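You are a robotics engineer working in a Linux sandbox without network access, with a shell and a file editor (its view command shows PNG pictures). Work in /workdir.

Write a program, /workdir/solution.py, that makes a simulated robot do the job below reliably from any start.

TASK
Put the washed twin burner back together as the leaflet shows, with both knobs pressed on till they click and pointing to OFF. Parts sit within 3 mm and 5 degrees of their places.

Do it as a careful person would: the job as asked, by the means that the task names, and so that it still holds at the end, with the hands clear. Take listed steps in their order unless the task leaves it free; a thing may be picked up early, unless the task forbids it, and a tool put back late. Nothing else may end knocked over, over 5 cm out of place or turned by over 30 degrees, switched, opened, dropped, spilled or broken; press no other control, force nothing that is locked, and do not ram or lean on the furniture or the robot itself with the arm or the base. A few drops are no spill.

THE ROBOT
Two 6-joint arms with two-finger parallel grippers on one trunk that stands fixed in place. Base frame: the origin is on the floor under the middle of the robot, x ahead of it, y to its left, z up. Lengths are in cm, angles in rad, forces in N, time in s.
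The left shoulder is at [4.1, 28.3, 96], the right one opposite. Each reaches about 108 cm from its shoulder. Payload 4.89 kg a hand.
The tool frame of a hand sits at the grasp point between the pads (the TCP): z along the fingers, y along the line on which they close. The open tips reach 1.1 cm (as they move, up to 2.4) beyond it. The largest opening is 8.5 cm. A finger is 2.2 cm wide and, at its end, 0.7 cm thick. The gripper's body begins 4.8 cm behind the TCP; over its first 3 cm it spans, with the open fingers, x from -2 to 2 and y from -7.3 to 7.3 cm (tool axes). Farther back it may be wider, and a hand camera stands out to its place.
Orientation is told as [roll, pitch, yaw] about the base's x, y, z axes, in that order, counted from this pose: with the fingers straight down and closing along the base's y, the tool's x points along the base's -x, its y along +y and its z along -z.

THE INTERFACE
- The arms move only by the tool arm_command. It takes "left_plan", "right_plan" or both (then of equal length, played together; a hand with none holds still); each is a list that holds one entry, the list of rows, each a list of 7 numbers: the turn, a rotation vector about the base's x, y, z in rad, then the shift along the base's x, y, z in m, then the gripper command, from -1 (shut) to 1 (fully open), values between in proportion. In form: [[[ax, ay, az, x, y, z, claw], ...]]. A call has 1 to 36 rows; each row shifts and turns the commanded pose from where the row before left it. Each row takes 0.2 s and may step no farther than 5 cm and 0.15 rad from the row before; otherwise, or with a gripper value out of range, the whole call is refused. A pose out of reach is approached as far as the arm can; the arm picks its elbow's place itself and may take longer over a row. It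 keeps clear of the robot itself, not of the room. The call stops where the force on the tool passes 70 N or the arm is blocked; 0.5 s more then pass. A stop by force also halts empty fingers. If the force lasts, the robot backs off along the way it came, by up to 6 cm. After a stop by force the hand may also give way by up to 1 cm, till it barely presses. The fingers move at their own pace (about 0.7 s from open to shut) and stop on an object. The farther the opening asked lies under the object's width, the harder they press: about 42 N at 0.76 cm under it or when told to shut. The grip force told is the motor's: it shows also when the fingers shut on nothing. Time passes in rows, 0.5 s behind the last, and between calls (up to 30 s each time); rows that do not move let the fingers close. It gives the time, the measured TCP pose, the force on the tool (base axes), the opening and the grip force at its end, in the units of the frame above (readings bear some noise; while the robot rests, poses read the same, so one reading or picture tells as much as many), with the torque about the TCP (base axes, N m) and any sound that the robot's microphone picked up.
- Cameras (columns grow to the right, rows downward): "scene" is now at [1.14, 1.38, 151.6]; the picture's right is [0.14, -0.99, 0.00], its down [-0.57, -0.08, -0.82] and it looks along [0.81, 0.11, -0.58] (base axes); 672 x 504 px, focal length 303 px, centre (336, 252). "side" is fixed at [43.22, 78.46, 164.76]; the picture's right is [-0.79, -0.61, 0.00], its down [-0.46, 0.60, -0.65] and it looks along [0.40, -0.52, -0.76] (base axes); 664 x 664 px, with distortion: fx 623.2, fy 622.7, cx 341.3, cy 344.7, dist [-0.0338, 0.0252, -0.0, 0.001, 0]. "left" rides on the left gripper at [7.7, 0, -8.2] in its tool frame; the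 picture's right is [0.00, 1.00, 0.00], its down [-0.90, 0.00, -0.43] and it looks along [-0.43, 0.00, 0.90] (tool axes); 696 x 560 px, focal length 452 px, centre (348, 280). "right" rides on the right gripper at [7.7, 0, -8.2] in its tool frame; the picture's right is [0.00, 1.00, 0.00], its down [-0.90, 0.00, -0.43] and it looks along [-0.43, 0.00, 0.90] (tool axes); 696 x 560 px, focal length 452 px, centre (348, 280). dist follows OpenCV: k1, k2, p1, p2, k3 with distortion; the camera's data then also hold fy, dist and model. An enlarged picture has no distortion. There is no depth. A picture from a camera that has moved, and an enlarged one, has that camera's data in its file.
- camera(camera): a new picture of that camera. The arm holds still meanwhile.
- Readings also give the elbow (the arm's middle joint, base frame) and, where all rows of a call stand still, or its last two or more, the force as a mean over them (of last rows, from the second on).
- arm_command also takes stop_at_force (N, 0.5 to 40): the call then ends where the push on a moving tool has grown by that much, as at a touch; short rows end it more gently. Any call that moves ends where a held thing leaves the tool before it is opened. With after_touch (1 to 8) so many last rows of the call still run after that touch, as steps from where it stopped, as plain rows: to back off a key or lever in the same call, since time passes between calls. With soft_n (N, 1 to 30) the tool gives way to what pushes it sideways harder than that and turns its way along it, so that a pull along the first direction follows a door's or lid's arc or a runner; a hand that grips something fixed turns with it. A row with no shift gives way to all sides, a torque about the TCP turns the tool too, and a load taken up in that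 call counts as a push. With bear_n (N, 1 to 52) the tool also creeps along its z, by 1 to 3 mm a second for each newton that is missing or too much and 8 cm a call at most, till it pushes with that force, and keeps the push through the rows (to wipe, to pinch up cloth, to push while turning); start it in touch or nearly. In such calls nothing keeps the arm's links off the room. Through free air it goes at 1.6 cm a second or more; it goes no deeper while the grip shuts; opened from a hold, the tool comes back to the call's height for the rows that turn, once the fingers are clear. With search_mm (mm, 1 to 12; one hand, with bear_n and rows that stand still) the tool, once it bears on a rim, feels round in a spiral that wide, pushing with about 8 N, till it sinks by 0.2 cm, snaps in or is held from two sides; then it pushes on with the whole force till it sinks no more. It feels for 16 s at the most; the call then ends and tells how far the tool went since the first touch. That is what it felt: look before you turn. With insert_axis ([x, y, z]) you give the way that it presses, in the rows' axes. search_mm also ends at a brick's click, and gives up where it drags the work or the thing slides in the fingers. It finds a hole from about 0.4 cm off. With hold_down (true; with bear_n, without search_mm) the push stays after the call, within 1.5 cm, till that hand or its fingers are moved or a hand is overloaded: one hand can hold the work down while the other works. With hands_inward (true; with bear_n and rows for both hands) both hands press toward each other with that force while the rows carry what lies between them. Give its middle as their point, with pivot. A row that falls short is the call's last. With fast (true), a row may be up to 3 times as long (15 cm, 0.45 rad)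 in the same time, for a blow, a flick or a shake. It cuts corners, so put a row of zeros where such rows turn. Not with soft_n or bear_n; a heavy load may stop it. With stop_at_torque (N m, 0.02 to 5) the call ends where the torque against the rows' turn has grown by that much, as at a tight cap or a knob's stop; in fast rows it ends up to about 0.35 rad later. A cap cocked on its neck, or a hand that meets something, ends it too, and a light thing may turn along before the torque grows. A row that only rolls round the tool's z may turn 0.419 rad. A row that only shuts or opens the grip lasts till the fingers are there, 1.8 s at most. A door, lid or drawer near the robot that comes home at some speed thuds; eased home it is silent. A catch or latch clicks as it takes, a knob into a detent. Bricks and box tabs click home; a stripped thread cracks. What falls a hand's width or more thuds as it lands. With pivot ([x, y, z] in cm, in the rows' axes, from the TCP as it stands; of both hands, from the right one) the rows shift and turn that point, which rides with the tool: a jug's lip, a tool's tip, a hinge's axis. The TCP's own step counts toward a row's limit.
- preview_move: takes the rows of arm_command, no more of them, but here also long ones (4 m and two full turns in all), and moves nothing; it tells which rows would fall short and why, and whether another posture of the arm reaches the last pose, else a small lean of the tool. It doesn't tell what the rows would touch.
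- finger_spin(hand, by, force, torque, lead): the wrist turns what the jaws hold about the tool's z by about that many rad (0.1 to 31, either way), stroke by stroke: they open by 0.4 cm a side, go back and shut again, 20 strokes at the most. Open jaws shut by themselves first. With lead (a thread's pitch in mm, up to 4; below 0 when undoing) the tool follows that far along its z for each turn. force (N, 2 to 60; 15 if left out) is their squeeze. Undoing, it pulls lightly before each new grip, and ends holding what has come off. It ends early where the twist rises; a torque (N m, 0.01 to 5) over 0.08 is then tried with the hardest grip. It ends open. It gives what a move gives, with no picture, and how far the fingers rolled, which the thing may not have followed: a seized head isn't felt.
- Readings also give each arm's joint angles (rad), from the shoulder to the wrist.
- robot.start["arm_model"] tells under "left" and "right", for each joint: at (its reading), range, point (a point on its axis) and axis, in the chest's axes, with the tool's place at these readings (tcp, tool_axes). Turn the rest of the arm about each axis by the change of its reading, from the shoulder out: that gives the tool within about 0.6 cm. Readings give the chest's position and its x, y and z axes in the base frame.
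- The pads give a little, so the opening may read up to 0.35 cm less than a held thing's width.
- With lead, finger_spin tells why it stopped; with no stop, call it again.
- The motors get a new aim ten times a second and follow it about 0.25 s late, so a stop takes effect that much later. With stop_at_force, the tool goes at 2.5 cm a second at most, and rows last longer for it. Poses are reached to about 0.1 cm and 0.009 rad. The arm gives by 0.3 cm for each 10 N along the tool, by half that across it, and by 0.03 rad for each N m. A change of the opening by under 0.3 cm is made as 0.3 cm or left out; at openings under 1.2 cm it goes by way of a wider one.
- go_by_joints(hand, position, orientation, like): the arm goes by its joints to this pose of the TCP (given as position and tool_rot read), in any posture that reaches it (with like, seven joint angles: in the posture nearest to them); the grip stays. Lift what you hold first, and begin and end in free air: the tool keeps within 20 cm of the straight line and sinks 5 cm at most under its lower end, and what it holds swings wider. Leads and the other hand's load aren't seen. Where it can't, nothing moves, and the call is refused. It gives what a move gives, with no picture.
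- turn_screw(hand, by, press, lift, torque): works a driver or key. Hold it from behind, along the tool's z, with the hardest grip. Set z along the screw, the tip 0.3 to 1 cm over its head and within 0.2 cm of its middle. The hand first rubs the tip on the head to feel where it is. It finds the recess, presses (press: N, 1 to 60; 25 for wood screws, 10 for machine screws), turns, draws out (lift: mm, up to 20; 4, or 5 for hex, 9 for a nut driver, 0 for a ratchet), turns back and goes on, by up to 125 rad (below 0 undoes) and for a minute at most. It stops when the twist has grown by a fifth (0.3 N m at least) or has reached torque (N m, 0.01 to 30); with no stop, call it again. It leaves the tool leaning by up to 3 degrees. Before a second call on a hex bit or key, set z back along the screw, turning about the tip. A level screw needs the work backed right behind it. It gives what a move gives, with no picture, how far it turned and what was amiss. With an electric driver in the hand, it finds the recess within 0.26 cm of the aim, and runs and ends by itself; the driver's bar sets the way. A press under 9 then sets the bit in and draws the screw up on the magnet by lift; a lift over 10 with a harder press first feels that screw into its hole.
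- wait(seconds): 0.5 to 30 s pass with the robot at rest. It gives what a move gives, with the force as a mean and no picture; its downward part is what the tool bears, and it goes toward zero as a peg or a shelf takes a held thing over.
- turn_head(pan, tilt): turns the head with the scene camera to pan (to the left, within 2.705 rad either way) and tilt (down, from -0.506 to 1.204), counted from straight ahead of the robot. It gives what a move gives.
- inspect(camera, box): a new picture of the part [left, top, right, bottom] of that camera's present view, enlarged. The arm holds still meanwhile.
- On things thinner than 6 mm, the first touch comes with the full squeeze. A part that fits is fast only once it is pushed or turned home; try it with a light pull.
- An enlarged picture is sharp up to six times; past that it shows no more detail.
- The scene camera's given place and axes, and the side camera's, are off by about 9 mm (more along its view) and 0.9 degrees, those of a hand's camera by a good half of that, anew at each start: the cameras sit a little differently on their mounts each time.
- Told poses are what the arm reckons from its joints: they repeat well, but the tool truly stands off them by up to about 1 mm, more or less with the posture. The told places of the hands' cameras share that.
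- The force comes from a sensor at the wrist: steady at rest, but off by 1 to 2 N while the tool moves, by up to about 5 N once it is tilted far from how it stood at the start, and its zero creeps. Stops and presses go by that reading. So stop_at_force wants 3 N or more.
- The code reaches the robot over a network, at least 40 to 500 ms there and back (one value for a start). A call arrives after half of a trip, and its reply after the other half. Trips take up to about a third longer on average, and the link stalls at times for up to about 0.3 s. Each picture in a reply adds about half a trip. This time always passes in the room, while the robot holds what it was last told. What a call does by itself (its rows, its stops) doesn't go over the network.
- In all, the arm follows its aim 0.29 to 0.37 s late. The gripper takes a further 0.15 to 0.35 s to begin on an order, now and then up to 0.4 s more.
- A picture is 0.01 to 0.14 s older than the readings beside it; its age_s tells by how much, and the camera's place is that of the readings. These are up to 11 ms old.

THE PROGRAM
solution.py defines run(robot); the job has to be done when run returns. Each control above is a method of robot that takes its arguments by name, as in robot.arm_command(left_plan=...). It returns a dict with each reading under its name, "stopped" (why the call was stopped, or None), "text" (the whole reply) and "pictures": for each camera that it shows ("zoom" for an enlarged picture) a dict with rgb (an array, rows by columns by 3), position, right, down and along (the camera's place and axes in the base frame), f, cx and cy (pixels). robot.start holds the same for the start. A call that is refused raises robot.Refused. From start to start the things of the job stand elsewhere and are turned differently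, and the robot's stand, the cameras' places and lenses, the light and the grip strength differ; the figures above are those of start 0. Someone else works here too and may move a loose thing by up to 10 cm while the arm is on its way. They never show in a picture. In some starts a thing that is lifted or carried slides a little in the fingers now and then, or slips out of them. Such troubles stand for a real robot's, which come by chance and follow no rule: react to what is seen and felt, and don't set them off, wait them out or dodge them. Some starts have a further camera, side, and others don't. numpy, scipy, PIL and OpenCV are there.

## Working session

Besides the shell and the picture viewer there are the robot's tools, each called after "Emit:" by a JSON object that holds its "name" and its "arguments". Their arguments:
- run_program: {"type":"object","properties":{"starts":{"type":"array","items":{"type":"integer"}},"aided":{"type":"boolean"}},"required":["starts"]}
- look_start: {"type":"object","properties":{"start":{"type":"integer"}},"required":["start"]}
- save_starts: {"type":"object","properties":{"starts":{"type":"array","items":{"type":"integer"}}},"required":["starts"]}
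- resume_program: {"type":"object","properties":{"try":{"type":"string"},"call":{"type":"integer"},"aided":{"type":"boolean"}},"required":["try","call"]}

Start 0 reads:
time_s: 0.0
left_position: [51.49, 22.16, 107.05]
left_tool_rot: [0.0, 0.0, 0.0]
left_force: [0.0, 0.0, 0.0]
left_ft_torque: [0.0, 0.0, 0.0]
left_finger_gap: 8.53
left_gripper_force: 0.1
left_joint angles: [0.136, -0.017, 0.0, 1.775, 1.756, 1.571, 0.136]
left_elbow: [5.2, 41.4, 138.5]
right_position: [53.21, -27.38, 106.69]
right_tool_rot: [-0.002, 0.003, -0.004]
right_force: [0.0, 0.0, 0.0]
right_ft_torque: [0.0, 0.0, 0.0]
right_finger_gap: 8.53
right_gripper_force: 0.0
right_joint angles: [0.026, -0.019, 0.0, 1.784, 1.761, 1.573, 0.03]
right_elbow: [5.19, -41.3, 138.5]
chest position: [0.0, 0.01, 96.01]
chest axes: [[1.0, -0.0004, 0.0], [0.0004, 1.0, 0.0], [0.0, 0.0, 1.0]]
head pan, tilt: [0.141, 0.616]
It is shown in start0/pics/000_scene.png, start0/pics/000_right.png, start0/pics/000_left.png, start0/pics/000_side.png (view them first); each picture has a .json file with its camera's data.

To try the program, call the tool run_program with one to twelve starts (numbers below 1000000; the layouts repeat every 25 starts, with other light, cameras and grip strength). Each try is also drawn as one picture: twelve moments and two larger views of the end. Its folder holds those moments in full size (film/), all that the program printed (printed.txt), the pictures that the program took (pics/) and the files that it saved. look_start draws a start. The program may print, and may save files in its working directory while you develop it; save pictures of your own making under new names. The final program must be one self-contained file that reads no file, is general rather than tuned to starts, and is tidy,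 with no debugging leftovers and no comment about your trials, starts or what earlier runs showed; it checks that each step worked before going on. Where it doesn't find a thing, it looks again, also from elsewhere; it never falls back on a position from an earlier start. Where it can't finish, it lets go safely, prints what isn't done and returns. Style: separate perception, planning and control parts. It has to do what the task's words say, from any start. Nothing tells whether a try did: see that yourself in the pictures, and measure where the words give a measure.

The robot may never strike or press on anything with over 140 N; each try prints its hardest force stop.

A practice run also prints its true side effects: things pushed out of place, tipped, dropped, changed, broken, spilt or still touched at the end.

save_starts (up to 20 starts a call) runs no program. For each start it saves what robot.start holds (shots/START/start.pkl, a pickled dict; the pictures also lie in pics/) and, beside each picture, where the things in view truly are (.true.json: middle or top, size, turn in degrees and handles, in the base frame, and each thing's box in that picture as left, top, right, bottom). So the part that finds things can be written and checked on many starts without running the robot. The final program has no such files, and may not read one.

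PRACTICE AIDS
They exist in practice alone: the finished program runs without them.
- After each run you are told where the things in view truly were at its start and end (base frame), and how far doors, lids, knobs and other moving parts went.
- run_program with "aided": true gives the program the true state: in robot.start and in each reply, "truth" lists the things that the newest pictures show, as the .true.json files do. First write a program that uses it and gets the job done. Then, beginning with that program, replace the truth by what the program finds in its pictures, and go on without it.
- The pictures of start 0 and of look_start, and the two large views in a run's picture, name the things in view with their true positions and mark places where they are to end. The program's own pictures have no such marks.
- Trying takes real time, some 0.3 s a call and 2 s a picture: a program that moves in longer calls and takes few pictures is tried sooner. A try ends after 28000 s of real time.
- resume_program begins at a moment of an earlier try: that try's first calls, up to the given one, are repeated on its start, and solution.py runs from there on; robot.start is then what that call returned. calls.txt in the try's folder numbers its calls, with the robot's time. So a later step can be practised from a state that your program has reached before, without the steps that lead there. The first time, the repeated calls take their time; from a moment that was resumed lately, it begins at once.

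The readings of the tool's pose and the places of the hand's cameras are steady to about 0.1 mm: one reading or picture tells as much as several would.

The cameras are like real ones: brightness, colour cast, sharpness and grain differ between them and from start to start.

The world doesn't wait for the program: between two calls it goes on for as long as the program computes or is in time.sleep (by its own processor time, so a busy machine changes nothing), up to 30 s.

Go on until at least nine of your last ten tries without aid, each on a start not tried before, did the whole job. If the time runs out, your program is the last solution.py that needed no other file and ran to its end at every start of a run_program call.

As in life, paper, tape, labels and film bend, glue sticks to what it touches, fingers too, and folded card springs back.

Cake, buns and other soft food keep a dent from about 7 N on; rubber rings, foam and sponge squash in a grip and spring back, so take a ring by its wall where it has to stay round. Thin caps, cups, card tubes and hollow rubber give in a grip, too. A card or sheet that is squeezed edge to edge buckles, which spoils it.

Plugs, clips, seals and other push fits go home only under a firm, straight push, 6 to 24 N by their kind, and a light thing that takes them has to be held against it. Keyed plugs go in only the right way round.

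```bash
cd /workdir; ls -laR . | head -60; nproc; free -g; python3 -c "import cv2, numpy, scipy; print(cv2.__version__, numpy.__version__, scipy.__version__)"
```

```text
.:
total 16
drwxr-xr-x  4 agent agent 4096 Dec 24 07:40 .
drwxr-xr-x 22 root  root  4096 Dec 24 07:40 ..
drwxr-xr-x  2 agent agent 4096 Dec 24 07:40 pics
drwxr-xr-x  3 agent agent 4096 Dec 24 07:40 start0

./pics:
total 8
drwxr-xr-x 2 agent agent 4096 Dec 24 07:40 .
drwxr-xr-x 4 agent agent 4096 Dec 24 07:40 ..

./start0:
total 12
drwxr-xr-x 3 agent agent 4096 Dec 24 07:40 .
drwxr-xr-x 4 agent agent 4096 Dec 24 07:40 ..
drwxr-xr-x 2 agent agent 4096 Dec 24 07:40 pics

./start0/pics:
total 1996
drwxr-xr-x 2 agent agent   4096 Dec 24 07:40 .
drwxr-xr-x 3 agent agent   4096 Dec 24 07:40 ..
-rw-r--r-- 1 agent agent    189 Jan  1  1970 000_left.json
-rw-r--r-- 1 agent agent 522336 Jan  1  1970 000_left.png
-rw-r--r-- 1 agent agent    194 Jan  1  1970 000_right.json
-rw-r--r-- 1 agent agent 430768 Jan  1  1970 000_right.png
-rw-r--r-- 1 agent agent    193 Jan  1  1970 000_scene.json
-rw-r--r-- 1 agent agent 396127 Jan  1  1970 000_scene.png
-rw-r--r-- 1 agent agent    272 Jan  1  1970 000_side.json
-rw-r--r-- 1 agent agent 659575 Jan  1  1970 000_side.png
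2
               total        used        free      shared  buff/cache   available
Mem:               3           0           3           0           0           3
Swap:              0           0           0
4.12.0 2.3.5 1.16.1
```

View /workdir/start0/pics/000_scene.png

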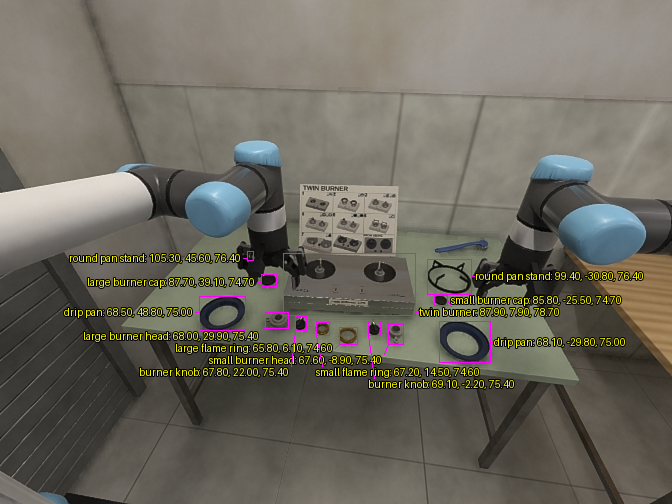

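View /workdir/start0/pics/000_side.png

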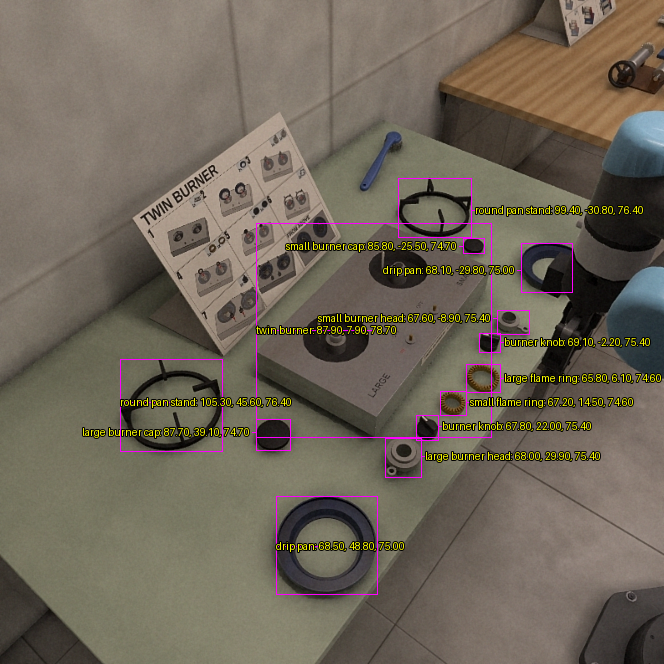

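View /workdir/start0/pics/000_left.png

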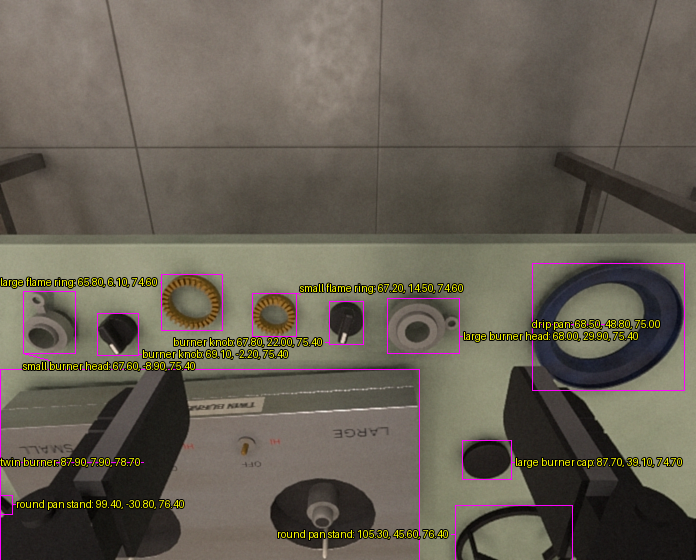

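View /workdir/start0/pics/000_right.png

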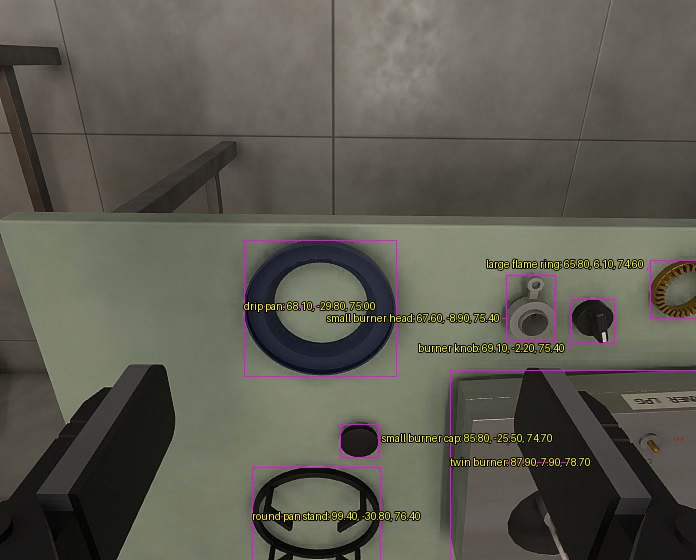

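Emit:
{"name": "save_starts", "arguments": {"starts": [0,1,2,3,4,5,6,7,8,9,10,11,12,13,14,15,16,17,18,19]}}

```text
shots/0: start.pkl, pics/000_scene.true.json, pics/000_right.true.json, pics/000_left.true.json, pics/000_side.true.json
shots/1: start.pkl, pics/000_scene.true.json, pics/000_right.true.json, pics/000_left.true.json, pics/000_side.true.json
shots/2: start.pkl, pics/000_scene.true.json, pics/000_right.true.json, pics/000_left.true.json, pics/000_side.true.json
shots/3: start.pkl, pics/000_scene.true.json, pics/000_right.true.json, pics/000_left.true.json, pics/000_side.true.json
shots/4: start.pkl, pics/000_scene.true.json, pics/000_right.true.json, pics/000_left.true.json, pics/000_side.true.json
shots/5: start.pkl, pics/000_scene.true.json, pics/000_right.true.json, pics/000_left.true.json, pics/000_side.true.json
shots/6: start.pkl, pics/000_scene.true.json, pics/000_right.true.json, pics/000_left.true.json, pics/000_side.true.json
shots/7: start.pkl, pics/000_scene.true.json, pics/000_right.true.json, pics/000_left.true.json, pics/000_side.true.json
shots/8: start.pkl, pics/000_scene.true.json, pics/000_right.true.json, pics/000_left.true.json, pics/000_side.true.json
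shots/9: start.pkl, pics/000_scene.true.json, pics/000_right.true.json, pics/000_left.true.json, pics/000_side.true.json
shots/10: start.pkl, pics/000_scene.true.json, pics/000_right.true.json, pics/000_left.true.json, pics/000_side.true.json
shots/11: start.pkl, pics/000_scene.true.json, pics/000_right.true.json, pics/000_left.true.json, pics/000_side.true.json
shots/12: start.pkl, pics/000_scene.true.json, pics/000_right.true.json, pics/000_left.true.json, pics/000_side.true.json
shots/13: start.pkl, pics/000_scene.true.json, pics/000_right.true.json, pics/000_left.true.json, pics/000_side.true.json
shots/14: start.pkl, pics/000_scene.true.json, pics/000_right.true.json, pics/000_left.true.json, pics/000_side.true.json
shots/15: start.pkl, pics/000_scene.true.json, pics/000_right.true.json, pics/000_left.true.json, pics/000_side.true.json
shots/16: start.pkl, pics/000_scene.true.json, pics/000_right.true.json, pics/000_left.true.json, pics/000_side.true.json
shots/17: start.pkl, pics/000_scene.true.json, pics/000_right.true.json, pics/000_left.true.json, pics/000_side.true.json
shots/18: start.pkl, pics/000_scene.true.json, pics/000_right.true.json, pics/000_left.true.json, pics/000_side.true.json
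shots/19: start.pkl, pics/000_scene.true.json, pics/000_right.true.json, pics/000_left.true.json, pics/000_side.true.json
```

```bash
cd /workdir; cat start0/pics/*.json; ls shots shots/0 shots/0/pics; cat shots/0/pics/000_scene.true.json; pip list 2>/dev/null
```

```text
{"position": [43.81, 22.14, 115.25], "right": [0.0027, 1.0, 0.001], "down": [0.9028, -0.0028, 0.43], "along": [0.43, -0.0003, -0.9028], "f": 451.9, "cx": 348.0, "cy": 280.0, "age_s": 0.044}{"position": [45.61, -27.31, 114.78], "right": [0.0057, 1.0, 0.0005], "down": [0.9041, -0.0054, 0.4274], "along": [0.4274, -0.002, -0.9041], "f": 451.9, "cx": 348.0, "cy": 280.0, "age_s": 0.028}{"position": [1.14, 1.38, 151.6], "right": [0.1406, -0.9901, 0.0], "down": [-0.5718, -0.0812, -0.8164], "along": [0.8083, 0.1148, -0.5775], "f": 302.9, "cx": 336.0, "cy": 252.0, "age_s": 0.045}{"position": [43.22, 78.46, 164.76], "right": [-0.7907, -0.6122, 0.0], "down": [-0.4633, 0.5984, -0.6537], "along": [0.4002, -0.5168, -0.7568], "f": 623.2, "cx": 341.3, "cy": 344.7, "fy": 622.7, "dist": [-0.0338, 0.0252, -0.0, 0.001, 0], "model": "radial", "age_s": 0.042}shots:
0
1
10
11
12
13
14
15
16
17
18
19
2
3
4
5
6
7
8
9

shots/0:
pics
start.pkl

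shots/0/pics:
000_left.json
000_left.png
000_left.true.json
000_right.json
000_right.png
000_right.true.json
000_scene.json
000_scene.png
000_scene.true.json
000_side.json
000_side.png
000_side.true.json
{"time_s": 0.0, "things": [{"name": "twin burner", "centre": [87.9, 7.9, 78.7], "size": [44.0, 25.0, 9.4], "yaw": -86.0, "tilt": 0, "foot_top_z": [74.0, 83.4], "box": [283, 253, 415, 315]}, {"name": "drip pan", "centre": [68.5, 48.8, 75.0], "size": [14.8, 14.8, 2.1], "yaw": 47.0, "tilt": 0, "foot_top_z": [74.0, 76.1], "box": [199, 296, 245, 330]}, {"name": "large burner head", "centre": [68.0, 29.9, 75.4], "size": [5.8, 7.4, 2.8], "yaw": 4.0, "tilt": 0, "foot_top_z": [74.0, 76.8], "box": [265, 312, 288, 328]}, {"name": "large flame ring", "centre": [65.8, 6.1, 74.6], "size": [5.8, 5.8, 1.3], "yaw": 19.0, "tilt": 0, "foot_top_z": [74.0, 75.3], "box": [339, 327, 357, 344]}, {"name": "large burner cap", "centre": [87.7, 39.1, 74.7], "size": [5.8, 5.8, 1.5], "yaw": -99.0, "tilt": 0, "foot_top_z": [74.0, 75.5], "box": [261, 274, 276, 286]}, {"name": "round pan stand", "centre": [105.3, 45.6, 76.4], "size": [16.6, 16.6, 4.8], "yaw": 105.0, "tilt": 0, "foot_top_z": [74.0, 78.8], "box": [247, 251, 253, 260]}, {"name": "drip pan", "centre": [68.1, -29.8, 75.0], "size": [14.8, 14.8, 2.1], "yaw": -124.0, "tilt": 0, "foot_top_z": [74.0, 76.1], "box": [439, 321, 490, 362]}, {"name": "small burner head", "centre": [67.6, -8.9, 75.4], "size": [4.4, 6.7, 2.8], "yaw": 92.0, "tilt": 0, "foot_top_z": [74.0, 76.8], "box": [388, 324, 403, 344]}, {"name": "small flame ring", "centre": [67.2, 14.5, 74.6], "size": [4.4, 4.4, 1.3], "yaw": 20.0, "tilt": 0, "foot_top_z": [74.0, 75.3], "box": [316, 322, 329, 335]}, {"name": "small burner cap", "centre": [85.8, -25.5, 74.7], "size": [4.4, 4.4, 1.5],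 "yaw": -37.0, "tilt": 0, "foot_top_z": [74.0, 75.5], "box": [434, 295, 447, 305]}, {"name": "round pan stand", "centre": [99.4, -30.8, 76.4], "size": [16.6, 16.6, 4.8], "yaw": 178.0, "tilt": 0, "foot_top_z": [74.0, 78.8], "box": [427, 259, 471, 294]}, {"name": "burner knob", "centre": [67.8, 22.0, 75.4], "size": [3.6, 3.6, 2.8], "yaw": -105.0, "tilt": 0, "foot_top_z": [74.0, 76.8], "box": [295, 316, 306, 330]}, {"name": "burner knob", "centre": [69.1, -2.2, 75.4], "size": [3.6, 3.6, 2.8], "yaw": -70.0, "tilt": 0, "foot_top_z": [74.0, 76.8], "box": [368, 321, 380, 335]}]}
```

```bash
cd /workdir; ls; python3 - <<'E'
import pickle
d=pickle.load(open('shots/0/start.pkl','rb'))
for k,v in d.items():
    if k=='pictures':
        for c,p in v.items(): print(c,{a:(b if a!='rgb' else b.shape) for a,b in p.items()})
    else: print(k,':',v)
E
python3 -m pip list 2>/dev/null; which gcc g++ cc
```

```text
pics
shots
start0
stopped : None
text : time_s: 0.0
left_position: [51.49, 22.16, 107.05]
left_tool_rot: [0.0, 0.0, 0.0]
left_force: [0.0, 0.0, 0.0]
left_ft_torque: [0.0, 0.0, 0.0]
left_finger_gap: 8.53
left_gripper_force: 0.1
left_joint angles: [0.136, -0.017, 0.0, 1.775, 1.756, 1.571, 0.136]
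left_elbow: [5.2, 41.4, 138.5]
right_position: [53.21, -27.38, 106.69]
right_tool_rot: [-0.002, 0.003, -0.004]
right_force: [0.0, 0.0, 0.0]
right_ft_torque: [0.0, 0.0, 0.0]
right_finger_gap: 8.53
right_gripper_force: 0.0
right_joint angles: [0.026, -0.019, 0.0, 1.784, 1.761, 1.573, 0.03]
right_elbow: [5.19, -41.3, 138.5]
chest position: [0.0, 0.01, 96.01]
chest axes: [[1.0, -0.0004, 0.0], [0.0004, 1.0, 0.0], [0.0, 0.0, 1.0]]
head pan, tilt: [0.141, 0.616]
time_s : 0.0
left_position : [51.49, 22.16, 107.05]
left_tool_rot : [0.0, 0.0, 0.0]
left_force : [0.0, 0.0, 0.0]
left_ft_torque : [0.0, 0.0, 0.0]
left_finger_gap : 8.53
left_gripper_force : 0.1
left_joint angles : [0.136, -0.017, 0.0, 1.775, 1.756, 1.571, 0.136]
left_elbow : [5.2, 41.4, 138.5]
right_position : [53.21, -27.38, 106.69]
right_tool_rot : [-0.002, 0.003, -0.004]
right_force : [0.0, 0.0, 0.0]
right_ft_torque : [0.0, 0.0, 0.0]
right_finger_gap : 8.53
right_gripper_force : 0.0
right_joint angles : [0.026, -0.019, 0.0, 1.784, 1.761, 1.573, 0.03]
right_elbow : [5.19, -41.3, 138.5]
chest position : [0.0, 0.01, 96.01]
chest axes : [[1.0, -0.0004, 0.0], [0.0004, 1.0, 0.0], [0.0, 0.0, 1.0]]
head pan, tilt : [0.141, 0.616]
scene {'position': array([  1.14,   1.38, 151.6 ]), 'right': array([ 0.1406, -0.9901,  0.    ]), 'down': array([-0.5718, -0.0812, -0.8164]), 'along': array([ 0.8083,  0.1148, -0.5775]), 'f': 302.9, 'cx': 336.0, 'cy': 252.0, 'age_s': 0.045, 'rgb': (504, 672, 3)}
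right {'position': array([ 45.61, -27.31, 114.78]), 'right': array([5.7e-03, 1.0e+00, 5.0e-04]), 'down': array([ 0.9041, -0.0054,  0.4274]), 'along': array([ 0.4274, -0.002 , -0.9041]), 'f': 451.9, 'cx': 348.0, 'cy': 280.0, 'age_s': 0.028, 'rgb': (560, 696, 3)}
left {'position': array([ 43.81,  22.14, 115.25]), 'right': array([0.0027, 1.    , 0.001 ]), 'down': array([ 0.9028, -0.0028,  0.43  ]), 'along': array([ 4.300e-01, -3.000e-04, -9.028e-01]), 'f': 451.9, 'cx': 348.0, 'cy': 280.0, 'age_s': 0.044, 'rgb': (560, 696, 3)}
side {'position': array([ 43.22,  78.46, 164.76]), 'right': array([-0.7907, -0.6122,  0.    ]), 'down': array([-0.4633,  0.5984, -0.6537]), 'along': array([ 0.4002, -0.5168, -0.7568]), 'f': 623.2, 'cx': 341.3, 'cy': 344.7, 'fy': 622.7, 'dist': array([-0.0338,  0.0252, -0.    ,  0.001 ,  0.    ]), 'model': 'radial', 'age_s': 0.042, 'rgb': (664, 664, 3)}
arm_model : {'left': {'at': [0.13701, -0.01798, 0.0, 1.77413, 1.75598, 1.56992, 0.13683], 'range': [[-2.96706, 2.96706], [-1.65806, 1.95477], [0.0, 0.0], [0.03491, 2.86234], [-1.15192, 4.76475], [-2.96706, 2.96706], [-3.05433, 3.05433]], 'point': [[6.0, 42.0, 0.0], [4.12, 28.33, 0.0], [4.12, 28.33, 0.0], [5.15, 41.41, 42.49], [43.31, 36.15, 35.27], [41.58, 23.57, 35.27], [51.48, 22.2, 25.27]], 'axis': [[0.0, 0.0, -1.0], [0.1365, 0.9906, 0.0], [0.0, 0.0, 0.0], [0.1365, 0.9906, 0.0], [-0.1365, -0.9906, 0.0], [0.9906, -0.1365, -0.0001], [0.0003, 0.0008, 1.0]], 'slides': [False, False, False, False, False, False, False], 'tcp': [51.48, 22.18, 11.06], 'tool_axes': [[-1.0, 0.0002, 0.0003], [0.0002, 1.0, -0.0008], [-0.0003, -0.0008, -1.0]]}, 'right': {'at': [0.02688, -0.0185, 0.0, 1.78355, 1.76174, 1.57219, 0.03002], 'range': [[-2.96706, 2.96706], [-1.65806, 1.95477], [0.0, 0.0], [0.03491, 2.86234], [-1.15192,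 4.76475], [-2.96706, 2.96706], [-3.05433, 3.05433]], 'point': [[6.0, -42.0, 0.0], [5.63, -28.21, 0.0], [5.63, -28.21, 0.0], [5.2, -41.32, 42.49], [43.64, -40.29, 34.93], [43.3, -27.59, 34.93], [53.27, -27.34, 24.9]], 'axis': [[0.0, 0.0, 1.0], [-0.0269, 0.9996, 0.0], [0.0, 0.0, 0.0], [-0.0269, 0.9996, 0.0], [0.0269, -0.9996, 0.0], [-0.9996, -0.0269, 0.0032], [-0.0031, -0.0014, -1.0]], 'slides': [False, False, False, False, False, False, False], 'tcp': [53.22, -27.36, 10.69], 'tool_axes': [[-1.0, 0.0031, 0.0031], [0.0031, 1.0, -0.0014], [-0.0031, -0.0014, -1.0]]}}which: no gcc in (/usr/local/sbin:/usr/local/bin:/usr/sbin:/usr/bin:/sbin:/bin)
which: no g++ in (/usr/local/sbin:/usr/local/bin:/usr/sbin:/usr/bin:/sbin:/bin)
which: no cc in (/usr/local/sbin:/usr/local/bin:/usr/sbin:/usr/bin:/sbin:/bin)
```

Emit:
{"name": "save_starts", "arguments": {"starts": [20,21,22,23,24,25,26,27,28,29,30,31,32,33,34,35,36,37,38,39]}}

```text
shots/20: start.pkl, pics/000_scene.true.json, pics/000_right.true.json, pics/000_left.true.json, pics/000_side.true.json
shots/21: start.pkl, pics/000_scene.true.json, pics/000_right.true.json, pics/000_left.true.json, pics/000_side.true.json
shots/22: start.pkl, pics/000_scene.true.json, pics/000_right.true.json, pics/000_left.true.json, pics/000_side.true.json
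shots/23: start.pkl, pics/000_scene.true.json, pics/000_right.true.json, pics/000_left.true.json, pics/000_side.true.json
shots/24: start.pkl, pics/000_scene.true.json, pics/000_right.true.json, pics/000_left.true.json, pics/000_side.true.json
shots/25: start.pkl, pics/000_scene.true.json, pics/000_right.true.json, pics/000_left.true.json, pics/000_side.true.json
shots/26: start.pkl, pics/000_scene.true.json, pics/000_right.true.json, pics/000_left.true.json, pics/000_side.true.json
shots/27: start.pkl, pics/000_scene.true.json, pics/000_right.true.json, pics/000_left.true.json, pics/000_side.true.json
shots/28: start.pkl, pics/000_scene.true.json, pics/000_right.true.json, pics/000_left.true.json, pics/000_side.true.json
shots/29: start.pkl, pics/000_scene.true.json, pics/000_right.true.json, pics/000_left.true.json, pics/000_side.true.json
shots/30: start.pkl, pics/000_scene.true.json, pics/000_right.true.json, pics/000_left.true.json, pics/000_side.true.json
shots/31: start.pkl, pics/000_scene.true.json, pics/000_right.true.json, pics/000_left.true.json, pics/000_side.true.json
shots/32: start.pkl, pics/000_scene.true.json, pics/000_right.true.json, pics/000_left.true.json, pics/000_side.true.json
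shots/33: start.pkl, pics/000_scene.true.json, pics/000_right.true.json, pics/000_left.true.json, pics/000_side.true.json
shots/34: start.pkl, pics/000_scene.true.json, pics/000_right.true.json, pics/000_left.true.json, pics/000_side.true.json
shots/35: start.pkl, pics/000_scene.true.json, pics/000_right.true.json, pics/000_left.true.json, pics/000_side.true.json
shots/36: start.pkl, pics/000_scene.true.json, pics/000_right.true.json, pics/000_left.true.json, pics/000_side.true.json
shots/37: start.pkl, pics/000_scene.true.json, pics/000_right.true.json, pics/000_left.true.json, pics/000_side.true.json
shots/38: start.pkl, pics/000_scene.true.json, pics/000_right.true.json, pics/000_left.true.json, pics/000_side.true.json
shots/39: start.pkl, pics/000_scene.true.json, pics/000_right.true.json, pics/000_left.true.json, pics/000_side.true.json
```

```bash
cd /workdir; mkdir -p dev view; python3 - <<'E'
import cv2, numpy as np, json, glob, os
for k,rng in enumerate([range(0,12),range(12,25)]):
    ims=[]
    for s in rng:
        im=cv2.imread(f'shots/{s}/pics/000_scene.png')
        im=im[130:430,90:590].copy()
        cv2.putText(im,str(s),(5,20),0,0.7,(0,255,255),2)
        ims.append(im)
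    while len(ims)%3: ims.append(ims[0]*0)
    cv2.imwrite(f'view/m{k}.png',np.vstack([np.hstack(ims[i:i+3]) for i in range(0,len(ims),3)]))
for s in range(0,30):
    T={}
    for f in glob.glob(f'shots/{s}/pics/*.true.json'):
        for t in json.load(open(f))['things']:
            T[(t['name'],tuple(t['centre']))]=t
    print(s, len(T))
    if s<30:
        print('   ',' | '.join(f"{''.join(w[0] for w in t['name'].split())} {t['centre'][0]:.0f},{t['centre'][1]:.0f} {t['yaw']:.0f}"+(f" z{t['foot_top_z']} {t['size']}" if 'twin' in t['name'] else '')+(f" TILT{t['tilt']}" if t['tilt'] else '') for k,t in sorted(T.items())))
E
```

```text
0 13
    bk 68,22 -105 | bk 69,-2 -70 | dp 68,-30 -124 | dp 68,49 47 | lbc 88,39 -99 | lbh 68,30 4 | lfr 66,6 19 | rps 99,-31 178 | rps 105,46 105 | sbc 86,-26 -37 | sbh 68,-9 92 | sfr 67,14 20 | tb 88,8 -86 z[74.0, 83.4] [44.0, 25.0, 9.4]
1 13
    bk 69,5 -66 | bk 74,32 -116 | dp 71,57 -142 | dp 72,-20 68 | lbc 88,51 -99 | lbh 70,40 1 | lfr 73,16 -90 | rps 102,54 -90 | rps 104,-21 -109 | sbc 88,-8 -120 | sbh 70,-3 -174 | sfr 73,24 -81 | tb 91,20 -88 z[74.0, 83.4] [44.0, 25.0, 9.4]
2 13
    bk 69,26 -101 | bk 73,0 -152 | dp 76,54 -107 | dp 83,-31 -173 | lbc 93,59 -113 | lbh 73,35 3 | lfr 73,12 -87 | rps 108,-18 90 | rps 110,54 69 | sbc 89,-17 68 | sbh 72,-11 -114 | sfr 73,20 166 | tb 91,14 -90 z[74.0, 83.4] [44.0, 25.0, 9.4]
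3 13
    bk 65,6 70 | bk 74,26 -2 | dp 69,53 -176 | dp 74,-23 -143 | lbc 84,43 -95 | lbh 65,33 -141 | lfr 73,12 126 | rps 101,51 155 | rps 105,-22 -83 | sbc 90,-30 -35 | sbh 70,-2 175 | sfr 64,14 -179 | tb 91,14 -90 z[74.0, 83.4] [44.0, 25.0, 9.4]
4 13
    bk 66,20 -95 | bk 68,1 -37 | dp 73,-29 -60 | dp 77,62 40 | lbc 86,46 -74 | lbh 67,37 154 | lfr 67,10 4 | rps 96,-28 -79 | rps 104,53 -105 | sbc 78,-13 -79 | sbh 67,-10 166 | sfr 73,19 -81 | tb 90,15 -89 z[74.0, 83.4] [44.0, 25.0, 9.4]
5 13
    bk 73,-0 -94 | bk 74,29 -100 | dp 84,64 -131 | dp 85,-26 -91 | lbc 94,45 -109 | lbh 73,42 179 | lfr 72,11 -92 | rps 104,-27 -7 | rps 111,59 -125 | sbc 86,-14 0 | sbh 72,-9 -69 | sfr 71,19 -58 | tb 91,14 -91 z[74.0, 83.4] [44.0, 25.0, 9.4]
6 13
    bk 68,6 -150 | bk 70,30 -4 | dp 72,62 -21 | dp 76,-29 0 | lbc 77,47 -7 | lbh 66,44 -31 | lfr 68,15 -103 | rps 100,58 -30 | rps 101,-28 174 | sbc 84,-9 -43 | sbh 65,-5 164 | sfr 69,23 -13 | tb 91,19 95 z[74.0, 83.4] [44.0, 25.0, 9.4]
7 13
    bk 75,3 -90 | bk 75,21 139 | dp 79,-29 -111 | dp 84,61 -179 | lbc 97,42 -114 | lbh 73,31 6 | lfr 73,10 -90 | rps 105,-22 4 | rps 110,58 72 | sbc 85,-15 -85 | sbh 75,-13 -16 | sfr 68,19 -76 | tb 92,13 -89 z[74.0, 83.4] [44.0, 25.0, 9.4]
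8 13
    bk 67,-22 -153 | bk 84,45 155 | dp 68,46 133 | dp 76,-35 2 | lbc 90,37 -97 | lbh 68,27 16 | lfr 69,2 -65 | rps 99,-32 72 | rps 103,56 -34 | sbc 82,-22 -78 | sbh 70,-14 64 | sfr 66,15 -93 | tb 91,9 -95 z[74.0, 83.4] [44.0, 25.0, 9.4]
9 13
    bk 61,-5 146 | bk 66,23 93 | dp 70,-24 -95 | dp 76,52 -121 | lbc 105,36 -111 | lbh 66,32 -107 | lfr 66,7 -75 | rps 102,-27 87 | rps 105,53 -26 | sbc 84,-28 32 | sbh 69,-9 -89 | sfr 70,16 -102 | tb 87,10 -90 z[74.0, 83.4] [44.0, 25.0, 9.4]
10 13
    bk 66,7 4 | bk 71,32 169 | dp 66,-17 160 | dp 75,56 39 | lbc 92,49 -85 | lbh 68,40 0 | lfr 71,15 -68 | rps 88,-24 -175 | rps 99,66 -46 | sbc 90,-9 171 | sbh 68,-1 150 | sfr 71,24 -169 | tb 91,19 85 z[74.0, 83.4] [44.0, 25.0, 9.4]
11 13
    bk 70,26 -98 | bk 75,20 167 | dp 76,-21 -81 | dp 76,50 -92 | lbc 91,41 -98 | lbh 72,34 -175 | lfr 74,8 -88 | rps 105,-19 -3 | rps 106,59 125 | sbc 89,-13 -87 | sbh 72,-1 -106 | sfr 69,20 -95 | tb 92,13 -91 z[74.0, 83.4] [44.0, 25.0, 9.4]
12 13
    bk 64,17 -178 | bk 73,-18 23 | dp 69,-29 -179 | dp 73,57 34 | lbc 84,38 -90 | lbh 73,25 -85 | lfr 71,12 101 | rps 92,-28 109 | rps 100,48 85 | sbc 64,11 92 | sbh 69,-6 149 | sfr 72,4 93 | tb 92,11 89 z[74.0, 83.4] [44.0, 25.0, 9.4]
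13 13
    bk 68,-10 -64 | bk 69,16 -136 | dp 73,-32 -96 | dp 75,49 -144 | lbc 92,35 -82 | lbh 68,31 -5 | lfr 65,1 -80 | rps 94,-38 114 | rps 99,51 -13 | sbc 88,-22 -5 | sbh 69,-19 173 | sfr 66,9 -75 | tb 88,6 -93 z[74.0, 83.4] [44.0, 25.0, 9.4]
14 13
    bk 65,44 32 | bk 66,2 -55 | dp 75,-33 157 | dp 75,64 89 | lbc 86,47 -96 | lbh 68,32 -147 | lfr 66,10 -92 | rps 101,52 174 | rps 102,-25 101 | sbc 80,-18 154 | sbh 70,-8 77 | sfr 67,22 -48 | tb 90,15 -83 z[74.0, 83.4] [44.0, 25.0, 9.4]
15 13
    bk 70,3 -92 | bk 71,25 -124 | dp 81,-32 -141 | dp 82,56 -85 | lbc 92,42 -85 | lbh 66,36 9 | lfr 67,10 -94 | rps 105,-18 -86 | rps 110,54 -120 | sbc 79,-12 -78 | sbh 68,-4 102 | sfr 70,19 -5 | tb 88,14 -90 z[74.0, 83.4] [44.0, 25.0, 9.4]
16 13
    bk 62,-4 -157 | bk 68,25 -34 | dp 70,-18 -90 | dp 78,66 17 | lbc 80,50 -89 | lbh 66,39 -6 | lfr 68,14 -147 | rps 99,58 -91 | rps 101,-20 -27 | sbc 83,-16 -48 | sbh 69,1 164 | sfr 66,51 -101 | tb 89,19 -82 z[74.0, 83.4] [44.0, 25.0, 9.4]
17 13
    bk 70,21 1 | bk 72,-6 -112 | dp 68,-34 60 | dp 80,57 87 | lbc 83,39 -96 | lbh 67,35 -92 | lfr 66,3 -108 | rps 101,-34 154 | rps 107,50 -9 | sbc 92,-19 -173 | sbh 84,-20 -13 | sfr 68,12 61 | tb 89,11 -90 z[74.0, 83.4] [44.0, 25.0, 9.4]
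18 13
    bk 71,20 -83 | bk 78,-17 37 | dp 70,44 -84 | dp 75,-39 132 | lbc 101,40 -27 | lbh 67,30 -144 | lfr 67,2 140 | rps 91,56 163 | rps 101,-35 -41 | sbc 88,-17 -85 | sbh 69,-9 177 | sfr 65,12 -167 | tb 89,11 87 z[74.0, 83.4] [44.0, 25.0, 9.4]
19 13
    bk 66,-1 -93 | bk 68,26 -117 | dp 72,49 91 | dp 77,-29 1 | lbc 98,46 170 | lbh 66,34 2 | lfr 68,6 -93 | rps 90,60 8 | rps 98,-23 51 | sbc 82,-15 -23 | sbh 72,-16 23 | sfr 67,17 -145 | tb 86,14 -92 z[74.0, 83.4] [44.0, 25.0, 9.4]
20 13
    bk 68,30 -105 | bk 70,3 -66 | dp 69,-20 -62 | dp 75,56 162 | lbc 105,28 11 | lbh 69,41 -169 | lfr 69,11 93 | rps 92,-30 -80 | rps 97,60 100 | sbc 85,-16 -104 | sbh 65,-5 10 | sfr 66,19 9 | tb 87,15 -90 z[74.0, 83.4] [44.0, 25.0, 9.4]
21 13
    bk 70,2 -60 | bk 75,60 -94 | dp 70,48 -90 | dp 70,-23 -126 | lbc 87,44 -91 | lbh 70,33 7 | lfr 64,12 -53 | rps 89,61 91 | rps 102,-27 62 | sbc 97,-11 116 | sbh 69,-6 168 | sfr 70,21 -85 | tb 88,16 -90 z[74.0, 83.4] [44.0, 25.0, 9.4]
22 13
    bk 70,27 -80 | bk 75,3 -62 | dp 75,-18 -98 | dp 76,53 130 | lbc 92,42 -94 | lbh 70,36 171 | lfr 73,10 -90 | rps 95,-29 -91 | rps 100,58 -1 | sbc 103,-13 86 | sbh 74,-4 -63 | sfr 74,18 16 | tb 92,16 -91 z[74.0, 83.4] [44.0, 25.0, 9.4]
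23 13
    bk 70,22 -62 | bk 74,-3 -153 | dp 75,-25 -1 | dp 79,45 -87 | lbc 94,38 -83 | lbh 71,30 86 | lfr 71,7 111 | rps 105,-27 109 | rps 107,56 122 | sbc 86,-20 -83 | sbh 72,-12 175 | sfr 70,15 -104 | tb 92,11 -93 z[74.0, 83.4] [44.0, 25.0, 9.4]
24 13
    bk 75,6 -27 | bk 89,53 -101 | dp 82,-26 77 | dp 82,65 -177 | lbc 105,50 -154 | lbh 77,51 55 | lfr 73,14 -74 | rps 104,66 -93 | rps 105,-16 -63 | sbc 76,-9 -66 | sbh 72,-2 88 | sfr 73,28 30 | tb 93,20 -91 z[74.0, 83.4] [44.0, 25.0, 9.4]
25 13
    bk 68,22 -105 | bk 69,-2 -70 | dp 68,-30 -124 | dp 68,49 47 | lbc 88,39 -99 | lbh 68,30 4 | lfr 66,6 19 | rps 99,-31 178 | rps 105,46 105 | sbc 86,-26 -37 | sbh 68,-9 92 | sfr 67,14 20 | tb 88,8 -86 z[74.0, 83.4] [44.0, 25.0, 9.4]
26 13
    bk 69,5 -66 | bk 74,32 -116 | dp 71,57 -142 | dp 72,-20 68 | lbc 88,51 -99 | lbh 70,40 1 | lfr 73,16 -90 | rps 102,54 -90 | rps 104,-21 -109 | sbc 88,-8 -120 | sbh 70,-3 -174 | sfr 73,24 -81 | tb 91,20 -88 z[74.0, 83.4] [44.0, 25.0, 9.4]
27 13
    bk 69,26 -101 | bk 73,0 -152 | dp 76,54 -107 | dp 83,-31 -173 | lbc 93,59 -113 | lbh 73,35 3 | lfr 73,12 -87 | rps 108,-18 90 | rps 110,54 69 | sbc 89,-17 68 | sbh 72,-11 -114 | sfr 73,20 166 | tb 91,14 -90 z[74.0, 83.4] [44.0, 25.0, 9.4]
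28 13
    bk 65,6 70 | bk 74,26 -2 | dp 69,53 -176 | dp 74,-23 -143 | lbc 84,43 -95 | lbh 65,33 -141 | lfr 73,12 126 | rps 101,51 155 | rps 105,-22 -83 | sbc 90,-30 -35 | sbh 70,-2 175 | sfr 64,14 -179 | tb 91,14 -90 z[74.0, 83.4] [44.0, 25.0, 9.4]
29 13
    bk 66,20 -95 | bk 68,1 -37 | dp 73,-29 -60 | dp 77,62 40 | lbc 86,46 -74 | lbh 67,37 154 | lfr 67,10 4 | rps 96,-28 -79 | rps 104,53 -105 | sbc 78,-13 -79 | sbh 67,-10 166 | sfr 73,19 -81 | tb 90,15 -89 z[74.0, 83.4] [44.0, 25.0, 9.4]
```

View /workdir/view/m0.png

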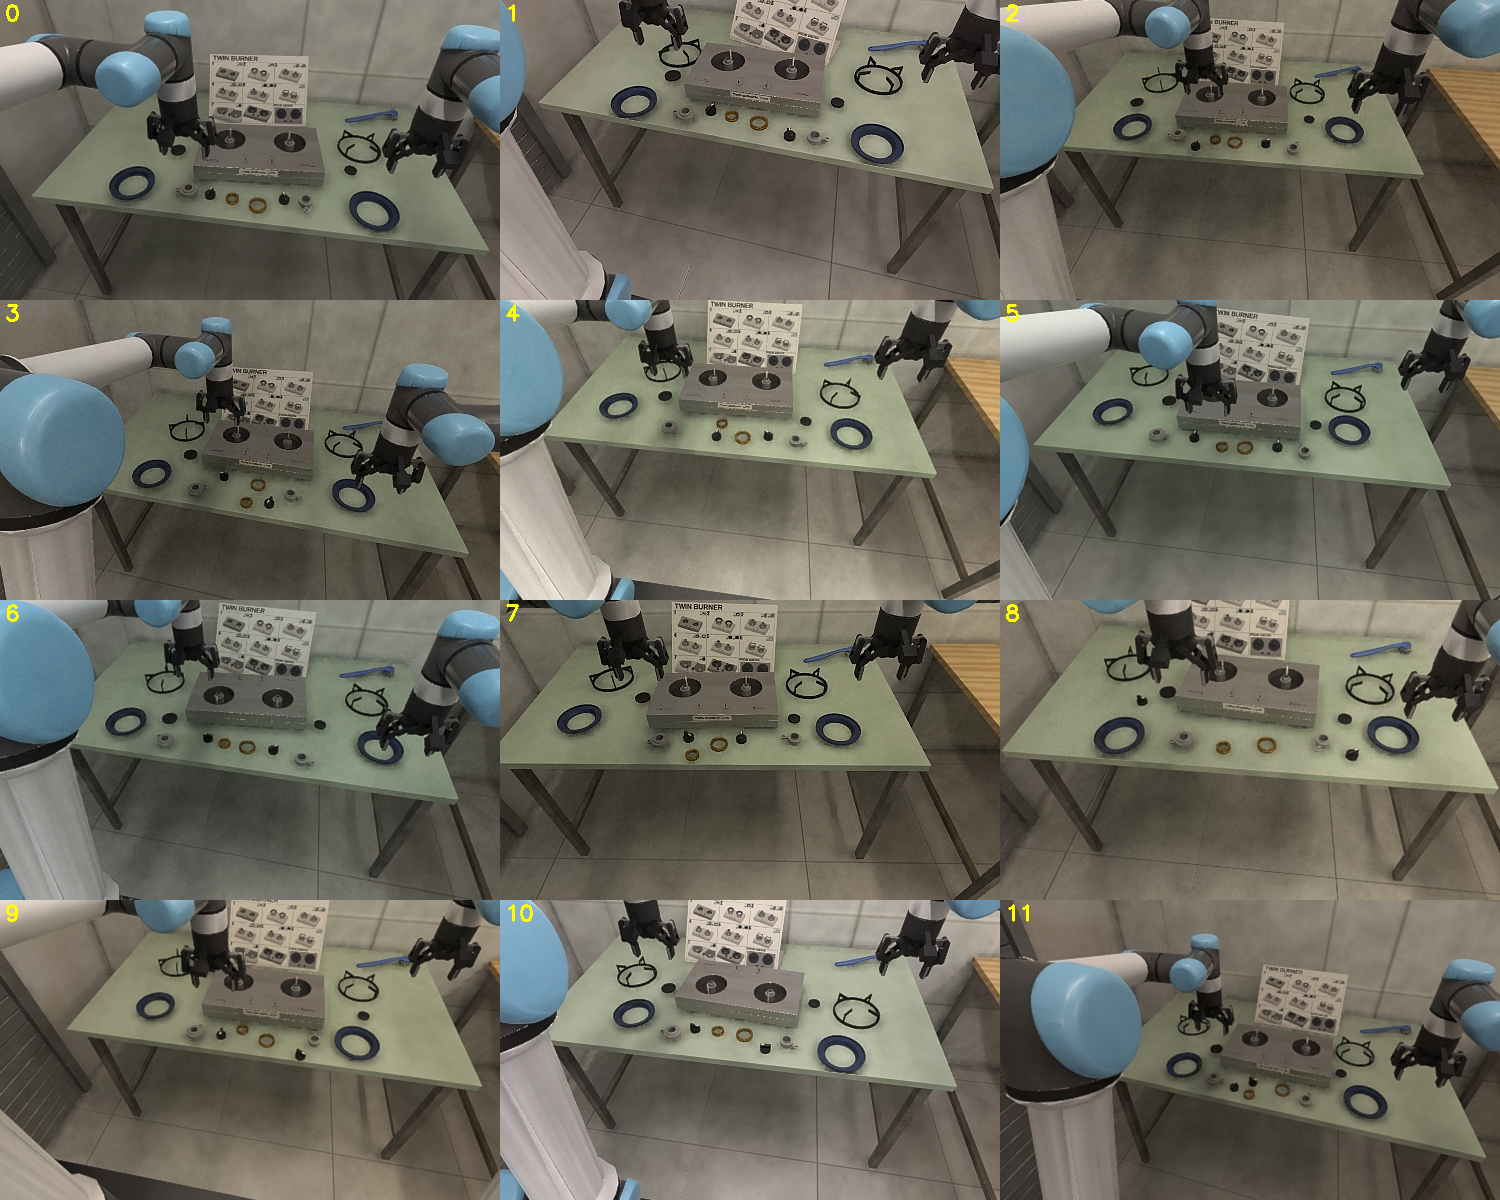

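View /workdir/view/m1.png

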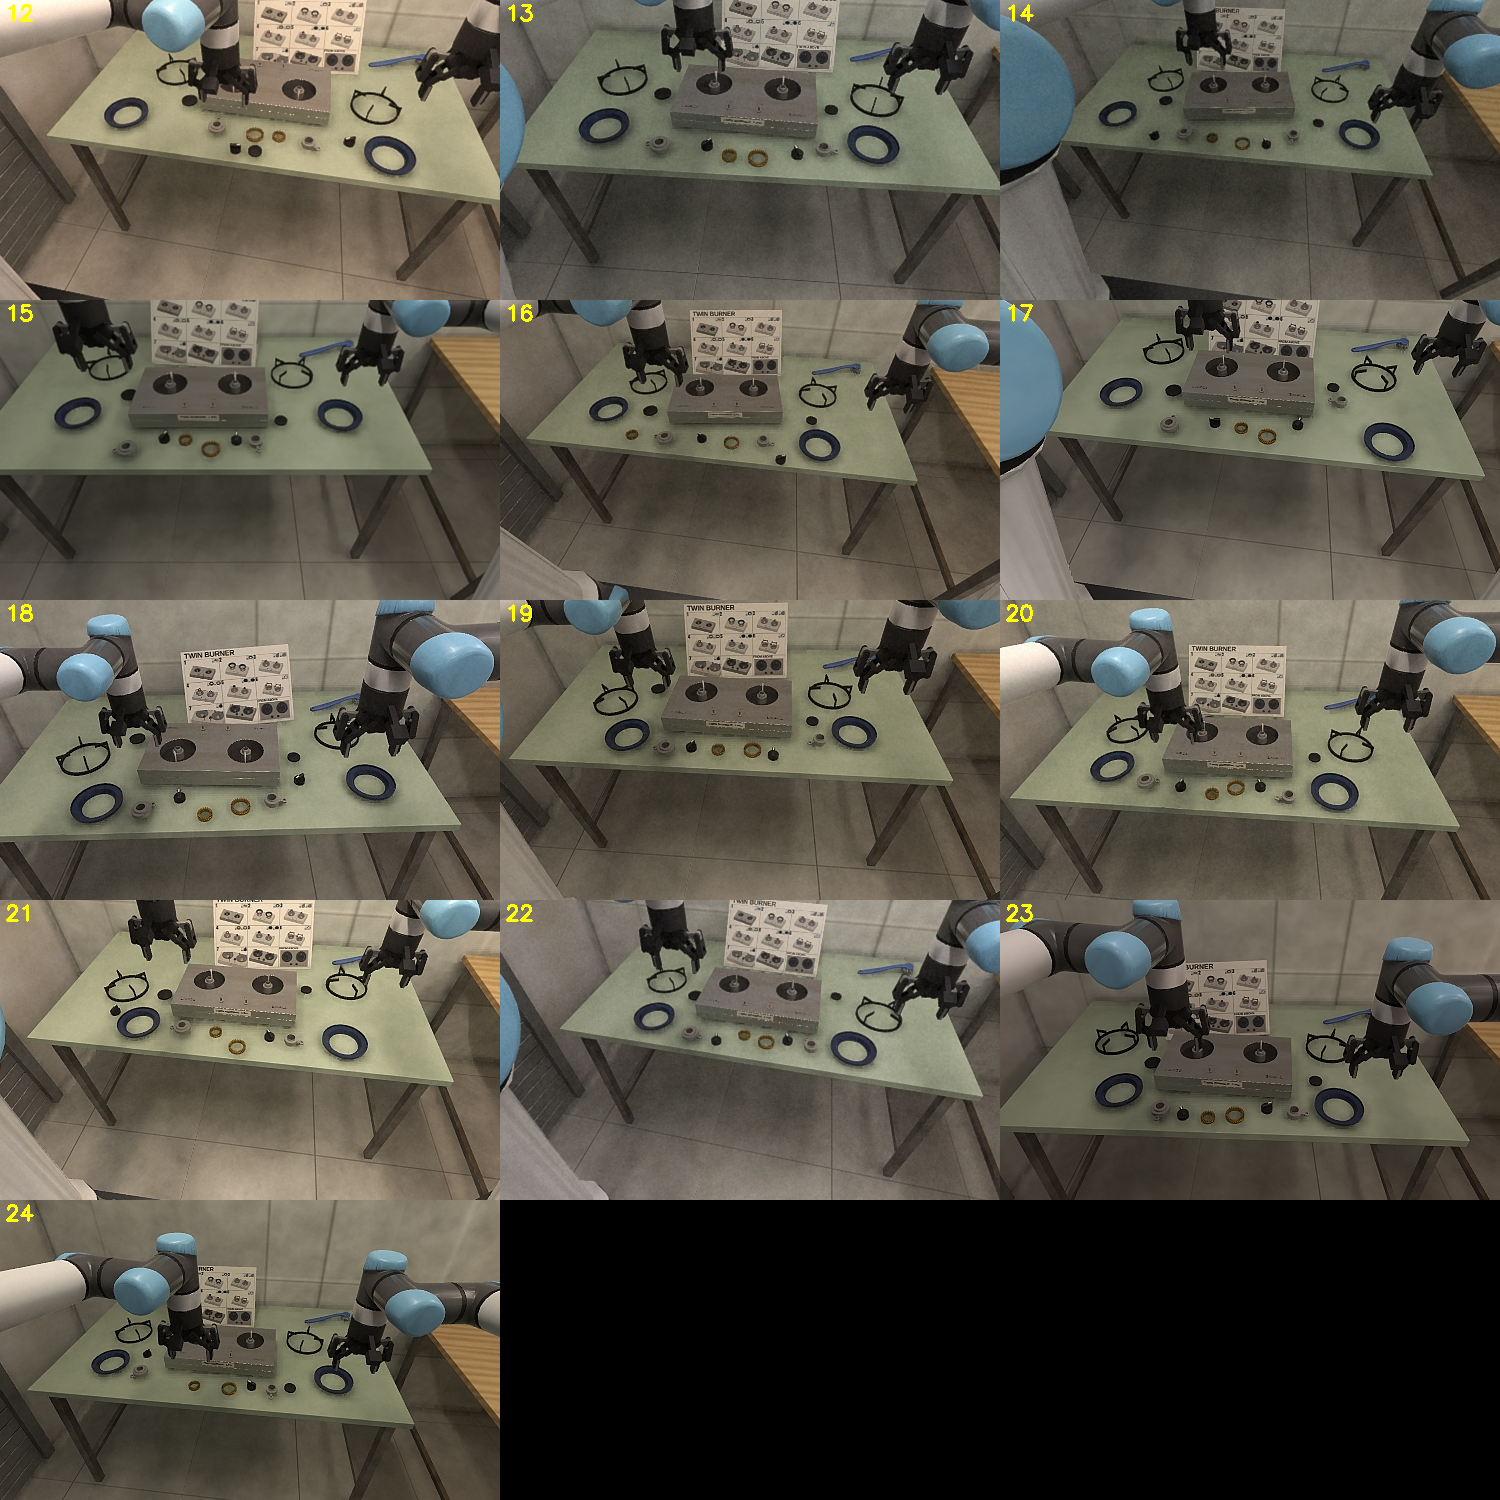

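```bash
cd /workdir; cat > dev/lib0.py <<'E'
import numpy as np, cv2, pickle, math
from scipy.spatial.transform import Rotation as Rot
R0=np.diag([-1.,1,-1])
def rot(yaw=0,pitch=0,roll=0): return Rot.from_euler('xyz',[roll,pitch,yaw]).as_matrix()@R0
class Bot:
    def __init__(s,robot):
        s.r=robot; s.last=robot.start; s.claw={'left':1.,'right':1.}; s.n=0
    def pose(s,h):
        return np.array(s.last[h+'_position'],float), Rot.from_euler('xyz',s.last[h+'_tool_rot']).as_matrix()@R0
    def note(s,rep,tag=''):
        s.last=rep
        return rep
    def move(s,h,p=None,R=None,claw=None,step=4.,rstep=.14,hold=1,**kw):
        p0,Ra=s.pose(h)
        p=p0 if p is None else np.array(p,float); R=Ra if R is None else R
        if claw is not None: s.claw[h]=claw
        d=p-p0; w=Rot.from_matrix(R@Ra.T).as_rotvec()
        n=max(1,int(math.ceil(max(np.linalg.norm(d)/step,np.linalg.norm(w)/rstep))))
        rows=[[*map(float,w/n),*map(float,d/n/100),s.claw[h]]]*n+[[0,0,0,0,0,0,s.claw[h]]]*hold
        for i in range(0,len(rows),36):
            rep=s.r.arm_command(**{h+'_plan':[rows[i:i+36]]},**kw); s.last=rep
            if rep['stopped']: break
        pp,RR=s.pose(h)
        print(h,'->',np.round(p,2),'at',pp,np.round(rep[h+'_tool_rot'],3),'F',rep[h+'_force'],'gap',rep[h+'_finger_gap'],rep['stopped'],list(rep.get('pictures',{})))
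        return rep
    def save(s,rep,name):
        pickle.dump(rep,open(name+'.pkl','wb'))
    def shot(s,cam,name,box=None):
        rep=s.r.camera(camera=cam) if box is None else s.r.inspect(camera=cam,box=box)
        p=list(rep['pictures'].values())[0]
        cv2.imwrite(name+'.png',p['rgb'][:,:,::-1]); s.save(rep,name)
        return rep
def project(pic,P):
    d=np.asarray(P,float)-pic['position']
    z=d@pic['along']
    return np.stack([pic['cx']+pic['f']*(d@pic['right'])/z,pic['cy']+pic['f']*(d@pic['down'])/z],-1)
E
cat dev/lib0.py > solution.py; cat >> solution.py <<'E'
def run(robot):
    b=Bot(robot)
    print([a for a in dir(robot) if not a.startswith('_')])
    print(robot.start.get('truth'))
    rep=b.move('left',[55,45,107])
    print(rep['text']); print(rep.keys())
    r=b.shot('scene','scene')
    print(r['text'], r.keys())
    r=b.shot('scene','leaf0',[295,180,405,260])
    print(r['text'],{k:v for k,v in r['pictures']['zoom'].items() if k!='rgb'},r['pictures']['zoom']['rgb'].shape)
    b.move('left',[85,8,108],rot(0,-0.5))
    r=b.shot('left','leaf1')
    b.move('left',[92,8,104],rot(0,-0.5))
    r=b.shot('left','leaf2')
    for i,(x,y) in enumerate([(0,0),(1,0),(0,1),(1,1)]):
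        b.shot('left',f'leaf3_{i}',[x*330,y*260,x*330+366,y*260+300])
    b.move('left',[85,8,108],rot(0,0))
E
```

```text
(no output)
```

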